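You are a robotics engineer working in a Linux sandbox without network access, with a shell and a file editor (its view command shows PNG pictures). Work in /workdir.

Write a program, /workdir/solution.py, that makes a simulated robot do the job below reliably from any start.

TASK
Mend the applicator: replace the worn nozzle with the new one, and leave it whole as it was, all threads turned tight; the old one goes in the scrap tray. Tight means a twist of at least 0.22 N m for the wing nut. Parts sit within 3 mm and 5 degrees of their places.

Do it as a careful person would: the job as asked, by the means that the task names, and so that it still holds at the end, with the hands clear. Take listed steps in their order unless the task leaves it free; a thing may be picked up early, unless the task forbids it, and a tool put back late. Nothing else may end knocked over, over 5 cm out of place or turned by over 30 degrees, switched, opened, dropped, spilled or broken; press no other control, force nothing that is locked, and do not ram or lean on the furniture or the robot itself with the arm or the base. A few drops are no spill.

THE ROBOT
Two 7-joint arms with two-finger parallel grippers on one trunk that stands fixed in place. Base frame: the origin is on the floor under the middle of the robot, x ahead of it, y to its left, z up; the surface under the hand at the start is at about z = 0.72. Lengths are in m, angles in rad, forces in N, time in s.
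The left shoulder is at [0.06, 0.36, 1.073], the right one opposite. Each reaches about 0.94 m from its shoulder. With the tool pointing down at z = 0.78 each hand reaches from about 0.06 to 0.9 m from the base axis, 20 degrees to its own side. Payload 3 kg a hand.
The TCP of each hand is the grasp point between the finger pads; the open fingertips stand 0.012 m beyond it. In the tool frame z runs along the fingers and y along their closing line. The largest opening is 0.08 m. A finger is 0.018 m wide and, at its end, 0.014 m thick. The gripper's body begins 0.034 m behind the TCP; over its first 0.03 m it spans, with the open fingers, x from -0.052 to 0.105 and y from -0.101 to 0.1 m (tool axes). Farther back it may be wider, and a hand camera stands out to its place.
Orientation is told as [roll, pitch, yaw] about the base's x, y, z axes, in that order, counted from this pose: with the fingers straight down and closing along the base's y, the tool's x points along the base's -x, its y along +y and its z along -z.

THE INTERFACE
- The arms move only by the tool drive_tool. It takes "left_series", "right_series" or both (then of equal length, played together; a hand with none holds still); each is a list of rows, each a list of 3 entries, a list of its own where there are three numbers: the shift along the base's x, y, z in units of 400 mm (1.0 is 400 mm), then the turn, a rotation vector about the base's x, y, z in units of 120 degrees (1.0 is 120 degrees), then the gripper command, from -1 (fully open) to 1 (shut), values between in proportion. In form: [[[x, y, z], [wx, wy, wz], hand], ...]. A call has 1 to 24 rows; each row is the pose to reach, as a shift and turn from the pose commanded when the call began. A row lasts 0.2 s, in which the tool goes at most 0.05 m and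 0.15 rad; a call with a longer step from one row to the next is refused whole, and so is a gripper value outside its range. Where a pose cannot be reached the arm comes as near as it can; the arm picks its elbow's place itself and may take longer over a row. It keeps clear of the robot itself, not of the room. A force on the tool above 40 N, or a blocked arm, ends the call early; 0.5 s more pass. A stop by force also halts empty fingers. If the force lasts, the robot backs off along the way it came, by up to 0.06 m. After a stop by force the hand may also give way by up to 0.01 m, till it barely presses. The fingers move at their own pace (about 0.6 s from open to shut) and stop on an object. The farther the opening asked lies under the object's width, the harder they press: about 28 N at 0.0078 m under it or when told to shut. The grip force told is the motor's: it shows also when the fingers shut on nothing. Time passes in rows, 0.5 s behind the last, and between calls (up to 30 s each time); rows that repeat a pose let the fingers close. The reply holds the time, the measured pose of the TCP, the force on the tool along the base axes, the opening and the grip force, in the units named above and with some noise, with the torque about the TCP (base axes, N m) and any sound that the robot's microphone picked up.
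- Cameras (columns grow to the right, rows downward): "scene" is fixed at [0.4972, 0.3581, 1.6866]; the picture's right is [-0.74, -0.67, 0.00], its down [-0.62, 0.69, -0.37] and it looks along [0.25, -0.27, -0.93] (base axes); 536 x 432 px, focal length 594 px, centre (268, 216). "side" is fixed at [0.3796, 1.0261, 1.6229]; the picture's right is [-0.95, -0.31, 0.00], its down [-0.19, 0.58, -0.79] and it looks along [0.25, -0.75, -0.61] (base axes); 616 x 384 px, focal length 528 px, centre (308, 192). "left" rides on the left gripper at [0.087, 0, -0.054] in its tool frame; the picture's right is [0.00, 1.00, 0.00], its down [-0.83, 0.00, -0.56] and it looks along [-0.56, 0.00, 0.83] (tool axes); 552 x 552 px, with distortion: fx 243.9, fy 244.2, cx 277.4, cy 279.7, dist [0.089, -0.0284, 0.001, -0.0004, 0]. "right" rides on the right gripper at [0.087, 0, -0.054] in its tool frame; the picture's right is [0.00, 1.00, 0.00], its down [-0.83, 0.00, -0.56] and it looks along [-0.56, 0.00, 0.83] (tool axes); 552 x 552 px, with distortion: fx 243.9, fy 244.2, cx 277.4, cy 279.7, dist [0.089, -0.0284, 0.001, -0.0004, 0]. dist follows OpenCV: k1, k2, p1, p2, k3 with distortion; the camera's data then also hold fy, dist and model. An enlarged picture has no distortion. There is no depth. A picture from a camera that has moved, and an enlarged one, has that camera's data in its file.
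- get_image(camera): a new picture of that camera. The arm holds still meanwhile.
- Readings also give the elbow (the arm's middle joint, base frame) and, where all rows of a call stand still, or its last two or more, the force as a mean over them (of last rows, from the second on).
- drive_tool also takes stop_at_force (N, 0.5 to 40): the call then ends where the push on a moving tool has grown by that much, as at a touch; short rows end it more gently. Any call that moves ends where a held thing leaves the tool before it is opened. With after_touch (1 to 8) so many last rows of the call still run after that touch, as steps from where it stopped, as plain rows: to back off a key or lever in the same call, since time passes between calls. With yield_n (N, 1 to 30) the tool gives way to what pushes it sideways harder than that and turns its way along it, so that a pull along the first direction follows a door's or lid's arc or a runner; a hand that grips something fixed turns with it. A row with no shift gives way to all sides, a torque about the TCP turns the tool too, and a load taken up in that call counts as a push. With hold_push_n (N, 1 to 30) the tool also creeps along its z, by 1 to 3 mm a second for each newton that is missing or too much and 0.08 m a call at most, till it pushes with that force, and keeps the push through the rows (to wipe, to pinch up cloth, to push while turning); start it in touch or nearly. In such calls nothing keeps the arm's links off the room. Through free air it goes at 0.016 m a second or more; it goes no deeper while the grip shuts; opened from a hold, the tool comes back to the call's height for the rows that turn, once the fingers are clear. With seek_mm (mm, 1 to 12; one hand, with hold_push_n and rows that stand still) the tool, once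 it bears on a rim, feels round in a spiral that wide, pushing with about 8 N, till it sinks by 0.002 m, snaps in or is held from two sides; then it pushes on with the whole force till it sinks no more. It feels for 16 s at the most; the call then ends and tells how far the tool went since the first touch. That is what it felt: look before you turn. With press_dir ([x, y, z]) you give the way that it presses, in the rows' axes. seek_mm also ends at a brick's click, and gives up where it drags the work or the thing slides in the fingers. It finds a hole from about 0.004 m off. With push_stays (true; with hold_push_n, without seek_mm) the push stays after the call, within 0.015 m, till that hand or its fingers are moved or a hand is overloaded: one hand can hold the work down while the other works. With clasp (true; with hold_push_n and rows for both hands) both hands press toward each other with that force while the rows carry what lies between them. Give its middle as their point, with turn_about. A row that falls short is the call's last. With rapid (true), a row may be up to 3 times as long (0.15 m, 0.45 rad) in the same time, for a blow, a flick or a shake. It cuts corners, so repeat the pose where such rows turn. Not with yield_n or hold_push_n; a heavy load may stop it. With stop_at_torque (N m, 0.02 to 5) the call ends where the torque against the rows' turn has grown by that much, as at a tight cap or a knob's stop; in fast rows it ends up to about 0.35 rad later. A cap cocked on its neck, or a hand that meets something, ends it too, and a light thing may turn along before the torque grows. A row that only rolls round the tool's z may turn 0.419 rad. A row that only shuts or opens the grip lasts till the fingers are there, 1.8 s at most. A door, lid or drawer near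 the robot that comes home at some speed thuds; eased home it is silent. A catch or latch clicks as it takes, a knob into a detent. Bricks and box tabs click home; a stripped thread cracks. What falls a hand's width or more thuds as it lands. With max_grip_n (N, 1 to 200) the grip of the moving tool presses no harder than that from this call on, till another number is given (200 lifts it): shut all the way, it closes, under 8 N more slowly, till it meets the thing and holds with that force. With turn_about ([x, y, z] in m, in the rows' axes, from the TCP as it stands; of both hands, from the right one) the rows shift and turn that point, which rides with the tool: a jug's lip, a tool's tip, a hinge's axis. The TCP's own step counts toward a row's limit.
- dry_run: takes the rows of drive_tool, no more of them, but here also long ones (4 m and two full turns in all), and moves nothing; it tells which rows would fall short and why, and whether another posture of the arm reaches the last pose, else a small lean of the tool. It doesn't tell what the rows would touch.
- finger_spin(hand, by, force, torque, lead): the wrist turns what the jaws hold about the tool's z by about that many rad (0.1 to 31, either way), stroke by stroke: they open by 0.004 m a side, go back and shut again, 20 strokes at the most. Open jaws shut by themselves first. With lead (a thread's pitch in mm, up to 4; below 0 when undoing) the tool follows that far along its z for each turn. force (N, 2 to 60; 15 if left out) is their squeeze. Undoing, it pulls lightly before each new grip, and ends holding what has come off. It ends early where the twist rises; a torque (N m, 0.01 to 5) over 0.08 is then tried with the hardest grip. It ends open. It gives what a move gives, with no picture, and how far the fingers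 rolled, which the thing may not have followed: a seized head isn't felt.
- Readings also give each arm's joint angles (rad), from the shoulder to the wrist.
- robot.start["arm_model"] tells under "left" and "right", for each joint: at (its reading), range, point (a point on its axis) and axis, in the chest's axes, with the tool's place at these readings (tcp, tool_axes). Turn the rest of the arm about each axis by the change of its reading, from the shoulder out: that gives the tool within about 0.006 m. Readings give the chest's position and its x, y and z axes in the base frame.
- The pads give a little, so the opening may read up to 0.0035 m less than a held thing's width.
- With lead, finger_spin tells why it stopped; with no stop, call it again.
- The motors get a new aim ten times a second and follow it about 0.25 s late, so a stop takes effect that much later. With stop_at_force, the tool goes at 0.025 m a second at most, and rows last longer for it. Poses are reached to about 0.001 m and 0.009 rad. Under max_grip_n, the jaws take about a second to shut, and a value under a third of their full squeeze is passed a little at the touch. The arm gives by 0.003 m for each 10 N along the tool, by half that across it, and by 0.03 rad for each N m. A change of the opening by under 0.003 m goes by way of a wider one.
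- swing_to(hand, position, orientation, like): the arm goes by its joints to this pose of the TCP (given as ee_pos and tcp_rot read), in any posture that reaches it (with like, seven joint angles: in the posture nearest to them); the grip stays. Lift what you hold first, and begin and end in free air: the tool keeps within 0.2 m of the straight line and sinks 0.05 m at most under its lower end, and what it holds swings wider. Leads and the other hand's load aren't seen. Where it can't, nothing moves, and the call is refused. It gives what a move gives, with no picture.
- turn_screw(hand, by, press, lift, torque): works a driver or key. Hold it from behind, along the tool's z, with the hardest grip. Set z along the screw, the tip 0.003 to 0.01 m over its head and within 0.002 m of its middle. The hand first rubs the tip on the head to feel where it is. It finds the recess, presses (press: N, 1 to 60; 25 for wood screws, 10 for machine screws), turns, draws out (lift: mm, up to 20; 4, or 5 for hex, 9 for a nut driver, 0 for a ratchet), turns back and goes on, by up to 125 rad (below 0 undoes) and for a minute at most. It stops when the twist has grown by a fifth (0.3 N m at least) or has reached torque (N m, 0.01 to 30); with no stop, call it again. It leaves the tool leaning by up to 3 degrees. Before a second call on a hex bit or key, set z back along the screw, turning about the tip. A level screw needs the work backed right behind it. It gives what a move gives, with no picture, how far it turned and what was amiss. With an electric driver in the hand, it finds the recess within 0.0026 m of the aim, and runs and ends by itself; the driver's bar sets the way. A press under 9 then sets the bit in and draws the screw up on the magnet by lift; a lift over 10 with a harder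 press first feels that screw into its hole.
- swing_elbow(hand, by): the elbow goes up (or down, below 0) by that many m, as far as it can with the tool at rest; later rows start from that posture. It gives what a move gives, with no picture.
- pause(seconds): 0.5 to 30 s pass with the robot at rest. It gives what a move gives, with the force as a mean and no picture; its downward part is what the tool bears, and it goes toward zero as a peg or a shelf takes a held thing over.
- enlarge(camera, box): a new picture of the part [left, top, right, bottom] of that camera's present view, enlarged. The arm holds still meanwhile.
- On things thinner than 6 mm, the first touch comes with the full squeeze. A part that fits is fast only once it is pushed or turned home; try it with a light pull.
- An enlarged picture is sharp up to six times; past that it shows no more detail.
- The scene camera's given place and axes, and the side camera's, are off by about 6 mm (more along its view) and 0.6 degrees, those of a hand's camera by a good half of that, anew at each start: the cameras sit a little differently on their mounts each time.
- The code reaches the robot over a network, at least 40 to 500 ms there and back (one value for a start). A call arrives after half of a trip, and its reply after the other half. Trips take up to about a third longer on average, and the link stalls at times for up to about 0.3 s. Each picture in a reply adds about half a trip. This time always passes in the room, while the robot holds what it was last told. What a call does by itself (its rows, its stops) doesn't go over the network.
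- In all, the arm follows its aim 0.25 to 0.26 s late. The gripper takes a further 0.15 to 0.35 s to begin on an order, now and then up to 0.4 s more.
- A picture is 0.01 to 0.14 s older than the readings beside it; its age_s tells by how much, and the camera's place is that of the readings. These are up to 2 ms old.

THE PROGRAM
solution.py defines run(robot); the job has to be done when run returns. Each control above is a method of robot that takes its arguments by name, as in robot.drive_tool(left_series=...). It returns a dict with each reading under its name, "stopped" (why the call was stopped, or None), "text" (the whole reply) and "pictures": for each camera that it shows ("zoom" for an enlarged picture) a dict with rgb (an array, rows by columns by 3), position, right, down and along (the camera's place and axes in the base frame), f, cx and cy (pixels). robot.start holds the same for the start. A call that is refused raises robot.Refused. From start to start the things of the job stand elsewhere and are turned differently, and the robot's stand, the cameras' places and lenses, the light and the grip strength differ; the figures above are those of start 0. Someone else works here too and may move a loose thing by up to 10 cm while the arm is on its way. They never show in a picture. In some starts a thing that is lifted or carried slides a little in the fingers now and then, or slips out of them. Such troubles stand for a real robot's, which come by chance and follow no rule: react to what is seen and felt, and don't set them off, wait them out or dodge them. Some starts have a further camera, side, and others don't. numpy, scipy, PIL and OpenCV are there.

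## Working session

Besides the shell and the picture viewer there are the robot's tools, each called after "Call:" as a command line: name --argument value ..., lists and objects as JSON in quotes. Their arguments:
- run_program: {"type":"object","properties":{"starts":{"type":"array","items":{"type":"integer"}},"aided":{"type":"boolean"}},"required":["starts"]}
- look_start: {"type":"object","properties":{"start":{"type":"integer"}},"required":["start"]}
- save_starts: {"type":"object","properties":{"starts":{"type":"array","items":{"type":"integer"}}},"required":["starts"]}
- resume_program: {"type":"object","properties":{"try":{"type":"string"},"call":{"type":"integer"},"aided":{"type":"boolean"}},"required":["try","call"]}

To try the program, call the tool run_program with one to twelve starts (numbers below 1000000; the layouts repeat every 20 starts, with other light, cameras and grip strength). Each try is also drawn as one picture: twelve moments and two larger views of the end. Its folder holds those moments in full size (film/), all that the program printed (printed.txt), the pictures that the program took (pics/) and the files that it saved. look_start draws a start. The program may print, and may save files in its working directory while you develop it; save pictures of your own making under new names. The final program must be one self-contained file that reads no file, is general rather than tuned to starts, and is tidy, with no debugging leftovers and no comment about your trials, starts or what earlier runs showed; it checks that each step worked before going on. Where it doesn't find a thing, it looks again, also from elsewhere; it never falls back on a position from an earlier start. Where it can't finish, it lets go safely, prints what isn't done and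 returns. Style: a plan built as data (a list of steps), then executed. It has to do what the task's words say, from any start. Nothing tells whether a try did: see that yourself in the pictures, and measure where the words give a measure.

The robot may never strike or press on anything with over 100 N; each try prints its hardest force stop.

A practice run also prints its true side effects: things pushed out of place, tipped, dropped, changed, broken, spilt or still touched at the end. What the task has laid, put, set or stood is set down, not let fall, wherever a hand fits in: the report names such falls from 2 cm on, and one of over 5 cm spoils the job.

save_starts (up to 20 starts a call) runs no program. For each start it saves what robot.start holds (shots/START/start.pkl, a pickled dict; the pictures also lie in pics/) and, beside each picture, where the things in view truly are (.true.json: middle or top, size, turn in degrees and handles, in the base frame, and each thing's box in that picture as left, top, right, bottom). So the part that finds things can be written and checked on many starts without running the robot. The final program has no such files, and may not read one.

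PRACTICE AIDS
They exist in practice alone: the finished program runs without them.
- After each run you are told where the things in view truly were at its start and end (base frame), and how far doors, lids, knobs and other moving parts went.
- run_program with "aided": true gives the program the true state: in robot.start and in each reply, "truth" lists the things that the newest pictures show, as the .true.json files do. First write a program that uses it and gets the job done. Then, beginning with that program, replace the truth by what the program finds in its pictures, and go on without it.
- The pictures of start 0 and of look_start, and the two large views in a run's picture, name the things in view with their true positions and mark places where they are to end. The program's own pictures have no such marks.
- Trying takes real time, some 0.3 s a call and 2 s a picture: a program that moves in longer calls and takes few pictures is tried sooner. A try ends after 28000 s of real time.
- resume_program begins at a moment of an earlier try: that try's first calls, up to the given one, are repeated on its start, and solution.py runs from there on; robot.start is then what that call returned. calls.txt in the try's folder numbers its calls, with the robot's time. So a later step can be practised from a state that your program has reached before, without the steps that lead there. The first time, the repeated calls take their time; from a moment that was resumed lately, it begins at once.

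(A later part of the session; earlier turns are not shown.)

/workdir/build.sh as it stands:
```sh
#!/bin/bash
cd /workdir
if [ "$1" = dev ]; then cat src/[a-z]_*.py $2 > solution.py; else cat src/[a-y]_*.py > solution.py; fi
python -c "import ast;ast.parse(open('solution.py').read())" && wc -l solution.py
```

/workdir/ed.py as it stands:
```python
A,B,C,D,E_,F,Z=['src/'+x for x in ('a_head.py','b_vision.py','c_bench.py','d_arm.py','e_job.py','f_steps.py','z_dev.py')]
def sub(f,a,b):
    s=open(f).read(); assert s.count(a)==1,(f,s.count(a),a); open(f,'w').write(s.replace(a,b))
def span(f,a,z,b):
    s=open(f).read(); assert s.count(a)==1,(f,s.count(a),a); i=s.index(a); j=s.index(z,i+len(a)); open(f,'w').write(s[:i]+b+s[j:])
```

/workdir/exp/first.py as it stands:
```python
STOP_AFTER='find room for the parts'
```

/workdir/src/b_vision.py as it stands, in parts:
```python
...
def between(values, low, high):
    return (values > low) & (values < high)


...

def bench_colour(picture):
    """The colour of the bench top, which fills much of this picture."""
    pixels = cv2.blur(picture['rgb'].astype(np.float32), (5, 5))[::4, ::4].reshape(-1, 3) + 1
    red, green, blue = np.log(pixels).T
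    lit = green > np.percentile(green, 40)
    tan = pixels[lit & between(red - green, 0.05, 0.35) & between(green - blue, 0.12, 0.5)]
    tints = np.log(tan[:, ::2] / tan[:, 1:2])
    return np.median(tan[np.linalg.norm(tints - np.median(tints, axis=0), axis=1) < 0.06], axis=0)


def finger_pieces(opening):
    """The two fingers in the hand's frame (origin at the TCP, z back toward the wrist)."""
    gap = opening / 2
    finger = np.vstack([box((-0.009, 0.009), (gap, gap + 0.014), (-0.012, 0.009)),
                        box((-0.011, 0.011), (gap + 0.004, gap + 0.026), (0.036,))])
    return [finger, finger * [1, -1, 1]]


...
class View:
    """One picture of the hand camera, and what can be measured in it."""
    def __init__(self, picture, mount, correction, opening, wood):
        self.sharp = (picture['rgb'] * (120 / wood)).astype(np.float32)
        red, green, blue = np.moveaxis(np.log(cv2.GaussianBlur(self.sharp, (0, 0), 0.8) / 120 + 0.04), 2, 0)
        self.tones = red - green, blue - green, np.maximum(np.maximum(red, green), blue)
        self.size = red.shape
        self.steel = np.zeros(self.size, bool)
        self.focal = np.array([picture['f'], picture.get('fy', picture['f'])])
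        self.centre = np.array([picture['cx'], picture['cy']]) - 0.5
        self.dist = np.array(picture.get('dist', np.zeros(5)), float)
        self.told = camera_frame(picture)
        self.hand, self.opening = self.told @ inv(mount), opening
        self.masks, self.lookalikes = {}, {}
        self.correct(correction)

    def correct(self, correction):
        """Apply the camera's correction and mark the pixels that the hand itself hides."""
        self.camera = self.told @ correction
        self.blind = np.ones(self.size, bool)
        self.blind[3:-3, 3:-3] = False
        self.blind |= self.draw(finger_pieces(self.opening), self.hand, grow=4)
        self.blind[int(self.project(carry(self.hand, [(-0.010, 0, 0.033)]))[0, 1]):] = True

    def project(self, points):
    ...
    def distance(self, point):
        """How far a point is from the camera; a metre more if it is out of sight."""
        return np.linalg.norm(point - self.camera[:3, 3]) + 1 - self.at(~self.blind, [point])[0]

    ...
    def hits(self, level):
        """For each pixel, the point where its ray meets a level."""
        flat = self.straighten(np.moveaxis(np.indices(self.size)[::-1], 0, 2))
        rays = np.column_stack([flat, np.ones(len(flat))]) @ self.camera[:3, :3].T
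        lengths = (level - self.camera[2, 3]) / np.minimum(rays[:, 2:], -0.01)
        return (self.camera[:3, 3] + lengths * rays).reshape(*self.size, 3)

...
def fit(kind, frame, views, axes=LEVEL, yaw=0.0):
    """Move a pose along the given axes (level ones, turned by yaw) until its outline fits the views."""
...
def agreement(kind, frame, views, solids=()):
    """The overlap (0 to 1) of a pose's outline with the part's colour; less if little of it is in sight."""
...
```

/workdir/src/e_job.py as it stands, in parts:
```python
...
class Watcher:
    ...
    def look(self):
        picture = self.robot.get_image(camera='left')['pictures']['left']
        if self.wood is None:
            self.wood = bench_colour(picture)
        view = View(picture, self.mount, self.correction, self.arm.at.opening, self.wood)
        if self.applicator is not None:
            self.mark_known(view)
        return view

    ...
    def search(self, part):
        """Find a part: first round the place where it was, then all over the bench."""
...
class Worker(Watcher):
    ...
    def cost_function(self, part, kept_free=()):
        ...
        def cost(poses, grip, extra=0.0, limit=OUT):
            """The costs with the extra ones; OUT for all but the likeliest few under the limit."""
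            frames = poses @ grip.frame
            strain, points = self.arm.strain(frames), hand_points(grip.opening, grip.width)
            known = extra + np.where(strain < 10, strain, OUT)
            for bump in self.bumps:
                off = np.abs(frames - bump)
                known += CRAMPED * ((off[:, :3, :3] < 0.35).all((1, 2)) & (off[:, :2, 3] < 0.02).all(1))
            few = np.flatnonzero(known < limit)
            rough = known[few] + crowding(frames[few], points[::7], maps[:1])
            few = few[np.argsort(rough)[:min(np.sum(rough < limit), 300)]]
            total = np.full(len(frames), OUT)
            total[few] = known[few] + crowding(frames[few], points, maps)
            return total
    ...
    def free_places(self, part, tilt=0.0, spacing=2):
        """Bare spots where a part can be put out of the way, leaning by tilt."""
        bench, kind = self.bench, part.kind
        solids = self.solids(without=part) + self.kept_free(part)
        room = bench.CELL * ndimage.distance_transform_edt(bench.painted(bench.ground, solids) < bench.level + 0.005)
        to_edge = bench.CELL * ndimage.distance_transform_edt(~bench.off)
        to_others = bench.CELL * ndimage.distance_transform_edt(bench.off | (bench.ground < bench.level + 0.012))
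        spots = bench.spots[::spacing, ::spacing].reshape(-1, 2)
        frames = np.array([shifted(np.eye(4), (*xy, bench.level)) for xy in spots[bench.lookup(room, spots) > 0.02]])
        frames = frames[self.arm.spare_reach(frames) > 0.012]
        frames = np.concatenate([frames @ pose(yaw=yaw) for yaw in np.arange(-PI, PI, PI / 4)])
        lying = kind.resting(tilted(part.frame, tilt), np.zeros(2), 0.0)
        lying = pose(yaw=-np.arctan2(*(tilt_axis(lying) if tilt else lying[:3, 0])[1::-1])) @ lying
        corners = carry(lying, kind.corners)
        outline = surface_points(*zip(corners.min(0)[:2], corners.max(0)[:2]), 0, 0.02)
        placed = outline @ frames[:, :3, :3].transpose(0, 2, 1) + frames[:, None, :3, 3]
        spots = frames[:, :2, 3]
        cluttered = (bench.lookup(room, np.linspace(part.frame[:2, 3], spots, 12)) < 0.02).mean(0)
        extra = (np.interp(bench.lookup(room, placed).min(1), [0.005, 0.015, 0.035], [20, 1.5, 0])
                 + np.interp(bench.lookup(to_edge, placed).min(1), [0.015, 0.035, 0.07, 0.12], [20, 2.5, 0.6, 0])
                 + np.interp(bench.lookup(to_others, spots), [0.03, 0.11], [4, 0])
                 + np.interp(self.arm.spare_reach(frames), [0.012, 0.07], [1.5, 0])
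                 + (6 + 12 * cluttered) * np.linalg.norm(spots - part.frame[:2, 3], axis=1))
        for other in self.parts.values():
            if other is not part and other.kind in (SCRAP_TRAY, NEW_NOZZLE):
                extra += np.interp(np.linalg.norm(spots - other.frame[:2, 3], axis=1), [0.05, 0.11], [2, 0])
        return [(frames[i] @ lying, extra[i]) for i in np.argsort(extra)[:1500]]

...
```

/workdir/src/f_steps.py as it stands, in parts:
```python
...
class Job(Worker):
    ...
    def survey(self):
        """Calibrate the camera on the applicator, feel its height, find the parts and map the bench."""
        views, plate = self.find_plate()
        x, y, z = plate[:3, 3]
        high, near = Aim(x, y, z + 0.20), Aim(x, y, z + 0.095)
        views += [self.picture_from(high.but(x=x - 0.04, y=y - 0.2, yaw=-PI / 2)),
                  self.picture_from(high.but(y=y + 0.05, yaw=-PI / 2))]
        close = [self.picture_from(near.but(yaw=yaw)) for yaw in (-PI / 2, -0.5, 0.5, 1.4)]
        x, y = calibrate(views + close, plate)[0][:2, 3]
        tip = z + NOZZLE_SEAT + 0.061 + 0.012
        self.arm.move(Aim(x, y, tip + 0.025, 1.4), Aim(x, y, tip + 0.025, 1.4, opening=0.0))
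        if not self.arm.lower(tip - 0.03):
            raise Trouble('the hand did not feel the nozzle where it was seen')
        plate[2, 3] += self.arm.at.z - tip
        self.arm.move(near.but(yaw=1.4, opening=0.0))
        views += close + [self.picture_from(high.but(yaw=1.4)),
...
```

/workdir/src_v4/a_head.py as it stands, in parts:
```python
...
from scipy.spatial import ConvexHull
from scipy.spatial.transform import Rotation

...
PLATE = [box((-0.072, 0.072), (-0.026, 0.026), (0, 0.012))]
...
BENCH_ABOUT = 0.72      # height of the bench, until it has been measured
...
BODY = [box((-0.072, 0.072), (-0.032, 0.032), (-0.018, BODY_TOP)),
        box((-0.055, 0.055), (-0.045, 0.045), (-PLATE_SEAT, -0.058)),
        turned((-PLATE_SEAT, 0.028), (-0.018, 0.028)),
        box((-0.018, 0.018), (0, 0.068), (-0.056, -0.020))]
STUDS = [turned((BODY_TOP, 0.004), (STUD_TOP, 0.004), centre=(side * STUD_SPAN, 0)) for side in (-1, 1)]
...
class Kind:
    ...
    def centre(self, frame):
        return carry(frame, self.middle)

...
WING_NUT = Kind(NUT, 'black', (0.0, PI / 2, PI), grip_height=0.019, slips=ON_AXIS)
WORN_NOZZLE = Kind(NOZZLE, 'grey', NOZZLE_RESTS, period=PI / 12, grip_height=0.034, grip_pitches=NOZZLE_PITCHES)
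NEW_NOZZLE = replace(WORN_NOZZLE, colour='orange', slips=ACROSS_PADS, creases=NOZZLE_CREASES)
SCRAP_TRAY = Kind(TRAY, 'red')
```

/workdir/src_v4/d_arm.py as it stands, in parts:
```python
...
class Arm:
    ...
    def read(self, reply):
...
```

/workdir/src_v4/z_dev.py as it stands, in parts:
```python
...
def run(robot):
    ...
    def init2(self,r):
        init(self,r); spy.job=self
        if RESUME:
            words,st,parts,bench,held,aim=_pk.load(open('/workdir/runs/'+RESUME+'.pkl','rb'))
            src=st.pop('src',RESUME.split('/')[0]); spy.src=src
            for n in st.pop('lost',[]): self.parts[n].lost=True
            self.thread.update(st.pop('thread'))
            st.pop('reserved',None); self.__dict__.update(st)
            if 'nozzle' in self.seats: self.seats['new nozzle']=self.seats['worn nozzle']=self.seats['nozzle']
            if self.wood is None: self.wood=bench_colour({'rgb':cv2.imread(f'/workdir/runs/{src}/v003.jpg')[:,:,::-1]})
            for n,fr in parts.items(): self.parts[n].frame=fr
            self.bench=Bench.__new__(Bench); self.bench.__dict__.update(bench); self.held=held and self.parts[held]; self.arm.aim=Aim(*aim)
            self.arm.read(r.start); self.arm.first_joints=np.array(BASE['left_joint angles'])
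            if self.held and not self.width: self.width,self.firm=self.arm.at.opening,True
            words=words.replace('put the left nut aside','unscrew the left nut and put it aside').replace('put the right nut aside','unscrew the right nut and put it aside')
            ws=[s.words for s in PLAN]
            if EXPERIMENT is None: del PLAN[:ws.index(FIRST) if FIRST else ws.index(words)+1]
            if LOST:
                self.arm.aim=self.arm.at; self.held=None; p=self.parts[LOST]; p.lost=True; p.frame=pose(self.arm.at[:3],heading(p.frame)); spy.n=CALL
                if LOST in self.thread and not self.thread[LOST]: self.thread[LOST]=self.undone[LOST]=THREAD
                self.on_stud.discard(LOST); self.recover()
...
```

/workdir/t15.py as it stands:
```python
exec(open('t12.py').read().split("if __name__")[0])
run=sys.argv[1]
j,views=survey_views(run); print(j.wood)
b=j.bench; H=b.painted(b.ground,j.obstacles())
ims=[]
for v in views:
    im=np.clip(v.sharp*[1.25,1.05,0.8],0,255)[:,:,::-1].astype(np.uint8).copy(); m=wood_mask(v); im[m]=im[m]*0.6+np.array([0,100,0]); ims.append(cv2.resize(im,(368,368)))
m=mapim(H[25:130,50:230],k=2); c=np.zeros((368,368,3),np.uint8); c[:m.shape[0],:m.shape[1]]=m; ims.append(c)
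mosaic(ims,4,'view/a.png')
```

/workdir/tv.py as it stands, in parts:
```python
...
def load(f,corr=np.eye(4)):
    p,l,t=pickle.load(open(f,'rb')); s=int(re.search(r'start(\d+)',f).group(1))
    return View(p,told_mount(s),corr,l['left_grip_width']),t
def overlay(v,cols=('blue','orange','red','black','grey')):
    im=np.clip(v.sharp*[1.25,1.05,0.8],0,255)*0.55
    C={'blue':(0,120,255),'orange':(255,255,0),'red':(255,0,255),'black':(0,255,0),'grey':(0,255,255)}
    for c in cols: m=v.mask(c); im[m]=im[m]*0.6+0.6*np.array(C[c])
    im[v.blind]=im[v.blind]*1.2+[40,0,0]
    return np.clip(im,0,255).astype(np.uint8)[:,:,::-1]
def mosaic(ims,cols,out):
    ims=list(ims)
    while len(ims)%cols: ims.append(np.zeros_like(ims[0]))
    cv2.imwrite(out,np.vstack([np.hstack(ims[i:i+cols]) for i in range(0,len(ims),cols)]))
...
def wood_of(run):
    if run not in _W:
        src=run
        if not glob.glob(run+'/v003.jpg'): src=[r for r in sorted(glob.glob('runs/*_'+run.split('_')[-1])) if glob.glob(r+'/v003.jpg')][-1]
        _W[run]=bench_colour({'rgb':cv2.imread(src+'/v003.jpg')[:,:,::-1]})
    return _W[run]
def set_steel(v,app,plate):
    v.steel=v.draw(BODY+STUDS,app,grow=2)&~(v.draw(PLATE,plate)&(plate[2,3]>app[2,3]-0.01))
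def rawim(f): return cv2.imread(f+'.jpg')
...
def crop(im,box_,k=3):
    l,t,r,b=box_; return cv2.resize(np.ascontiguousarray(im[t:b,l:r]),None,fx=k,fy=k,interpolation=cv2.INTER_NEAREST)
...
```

```bash
cd /workdir && cp -r src src_v5 && python - <<'EOF'
from ed import *
span(B,'def bench_colour(picture):','def finger_pieces','''def bench_colour(views, xy):
    """The commonest colour of the bench top in a ring round a place."""
    pixels = []
    for view in views:
        ring = between(np.linalg.norm(view.hits(BENCH_ABOUT)[..., :2] - xy, axis=2), 0.07, 0.16)
        pixels.extend(cv2.blur(view.rgb, (5, 5))[ring & ~view.blind][::41] + 1)
    pixels = np.array(pixels)
    tints = np.log(pixels[:, ::2] / pixels[:, 1:2])
    alike = cdist(tints, tints) < 0.06
    return np.median(pixels[alike[alike.sum(1).argmax()]], axis=0)


''')
sub(A,'from scipy.spatial.transform','from scipy.spatial.distance import cdist\nfrom scipy.spatial.transform')
span(B,"        self.sharp = (picture","        self.steel = np.zeros","""        self.rgb = picture['rgb'].astype(np.float32)
        self.size = self.rgb.shape[:2]
""")
sub(B,"""        self.masks, self.lookalikes = {}, {}
        self.correct(correction)
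""",'''        self.lookalikes = {}
        self.balance(self.rgb.mean((0, 1)) if wood is None else wood)
        self.correct(correction)

    def balance(self, wood):
        """Count the colours from that of the bench top."""
        self.sharp = (self.rgb * (120 / wood)).astype(np.float32)
        red, green, blue = np.moveaxis(np.log(cv2.GaussianBlur(self.sharp, (0, 0), 0.8) / 120 + 0.04), 2, 0)
        self.tones = red - green, blue - green, np.maximum(np.maximum(red, green), blue)
        self.masks = {}
''')
sub(E_,"""        if self.wood is None:
            self.wood = bench_colour(picture)
""","")
sub(F,"""        x, y, z = plate[:3, 3]
        high, near""","""        x, y, z = plate[:3, 3]
        self.wood = bench_colour(views, (x, y))
        for view in views:
            view.balance(self.wood)
        high, near""")
sub(Z,"""            if self.wood is None: self.wood=bench_colour({'rgb':cv2.imread(f'/workdir/runs/{src}/v003.jpg')[:,:,::-1]})
""","")
s=open('tv.py').read()
s=s.replace("_W[run]=bench_colour({'rgb':cv2.imread(src+'/v003.jpg')[:,:,::-1]})","_W[run]=(old_colour({'rgb':cv2.imread(src+'/v003.jpg')[:,:,::-1]}) if OLD else ring_colour(src))")
s+='''
OLD=False
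def old_colour(picture):
    pixels = cv2.blur(picture['rgb'].astype(np.float32), (5, 5))[::4, ::4].reshape(-1, 3) + 1
    red, green, blue = np.log(pixels).T
    lit = green > np.percentile(green, 40)
    tan = pixels[lit & between(red - green, 0.05, 0.35) & between(green - blue, 0.12, 0.5)]
    tints = np.log(tan[:, ::2] / tan[:, 1:2])
    return np.median(tan[np.linalg.norm(tints - np.median(tints, axis=0), axis=1) < 0.06], axis=0)
def ring_colour(src):
    fs=sorted(glob.glob(src+'/v*.pkl'),key=lambda f:int(re.search(r'v(\\d+).pkl',f).group(1))); V=[]
    for f in fs[:3]:
        d=pickle.load(open(f,'rb')); p=dict(d['pic']); p['rgb']=cv2.imread(f[:-4]+'.jpg')[:,:,::-1].copy(); V.append(View(p,d['mount'],d['corr'],d['opening'],None))
    app=pickle.load(open(sorted(glob.glob(src+'/state*.pkl'))[1],'rb'))[1]['applicator']
    return bench_colour(V,app[:2,3])
'''
open('tv.py','w').write(s)
EOF
cat > t19.py <<'EOF'
exec(open('tv.py').read())
from collections import defaultdict
for run in sorted(glob.glob('runs/034_start*'))+sorted(glob.glob('runs/036_start*')):
    fs=sorted(glob.glob(run+'/v*.pkl')); res={}
    wo=old_colour({'rgb':cv2.imread(run+'/v003.jpg')[:,:,::-1]}); wn=ring_colour(run); dd=np.log(wn/wo)
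    R=defaultdict(list)
    for f in fs:
        d=pickle.load(open(f,'rb'))
        if d['app'] is None: continue
        p=dict(d['pic']); p['rgb']=cv2.imread(f[:-4]+'.jpg')[:,:,::-1].copy()
        V=[View(p,d['mount'],d['corr'],d['opening'],w) for w in (wo,wn)]
        for v in V: set_steel(v,d['app'],d['parts']['clamp plate'])
        for n,k in (('left nut',WING_NUT),('right nut',WING_NUT),('worn nozzle',WORN_NOZZLE),('new nozzle',NEW_NOZZLE),('scrap tray',SCRAP_TRAY)):
            fr=d['parts'][n]
            if fr is None or n==d['held'] or n in d['lost'] or V[0].distance(k.centre(fr))>(0.3 if k is SCRAP_TRAY else 0.17): continue
            a=[agreement(k,fit(k,fr,[v]),[v],[(BODY+STUDS,d['app']),(PLATE,d['parts']['clamp plate'])]*(k is not SCRAP_TRAY)) for v in V]
            if max(a)>0.7: R[k.colour].append(a)
    print(run[5:],f'd {dd[0]-dd[1]:+.3f} {dd[2]-dd[1]:+.3f} {dd[1]:+.2f}',' '.join(f'{c}({len(a)}) {np.mean(a,0)[0]:.3f}>{np.mean(a,0)[1]:.3f} worst {np.diff(a).min():+.2f}' for c,a in sorted(R.items())),flush=True)
EOF
timeout 570 python t19.py
```

```text
034_start40 d -0.002 +0.006 +0.10 black(20) 0.874>0.889 worst -0.03 grey(6) 0.892>0.906 worst -0.04 orange(7) 0.978>0.977 worst -0.01 red(12) 0.876>0.876 worst -0.00
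034_start42 d -0.008 +0.020 +0.06 black(25) 0.861>0.869 worst -0.01 grey(4) 0.945>0.941 worst -0.02 orange(8) 0.947>0.947 worst -0.01 red(14) 0.877>0.878 worst -0.00
034_start43 d -0.018 +0.027 +0.07 black(14) 0.859>0.882 worst -0.02 grey(4) 0.956>0.948 worst -0.02 orange(8) 0.971>0.974 worst -0.00 red(8) 0.942>0.943 worst -0.00
034_start44 d -0.004 +0.015 +0.09 black(20) 0.868>0.881 worst -0.03 grey(5) 0.925>0.919 worst -0.01 orange(10) 0.967>0.967 worst -0.01 red(9) 0.906>0.906 worst -0.00
034_start45 d -0.012 +0.027 +0.11 black(19) 0.881>0.889 worst -0.01 grey(5) 0.934>0.923 worst -0.05 orange(9) 0.985>0.983 worst -0.02 red(10) 0.873>0.874 worst +0.00
034_start48 d -0.009 +0.012 -0.01 black(13) 0.856>0.873 worst -0.02 grey(5) 0.918>0.919 worst -0.00 orange(8) 0.970>0.973 worst -0.00 red(6) 0.926>0.927 worst +0.00
034_start49 d -0.004 +0.019 +0.05 black(20) 0.887>0.891 worst -0.01 grey(4) 0.958>0.948 worst -0.02 orange(7) 0.972>0.972 worst -0.00 red(8) 0.907>0.907 worst -0.00
034_start50 d -0.010 +0.015 +0.01 black(23) 0.870>0.875 worst -0.02 grey(11) 0.889>0.895 worst -0.01 orange(10) 0.967>0.968 worst -0.00 red(10) 0.875>0.876 worst -0.00
034_start52 d -0.006 +0.012 +0.02 black(17) 0.885>0.887 worst -0.01 grey(4) 0.954>0.955 worst -0.00 orange(9) 0.965>0.967 worst -0.00 red(7) 0.916>0.917 worst -0.00
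034_start53 d -0.004 +0.009 -0.01 black(19) 0.873>0.881 worst -0.00 grey(5) 0.946>0.947 worst -0.00 orange(7) 0.987>0.989 worst -0.00 red(10) 0.913>0.913 worst -0.00
034_start54 d -0.009 +0.017 +0.06 black(31) 0.870>0.859 worst -0.21 grey(5) 0.919>0.916 worst -0.01 orange(13) 0.971>0.973 worst -0.00 red(11) 0.942>0.942 worst -0.00
034_start55 d +0.004 +0.013 +0.01 black(20) 0.865>0.876 worst -0.01 grey(6) 0.946>0.944 worst -0.01 orange(10) 0.949>0.955 worst -0.00 red(20) 0.888>0.887 worst -0.00
036_start71 d +0.029 -0.173 +0.12 
```

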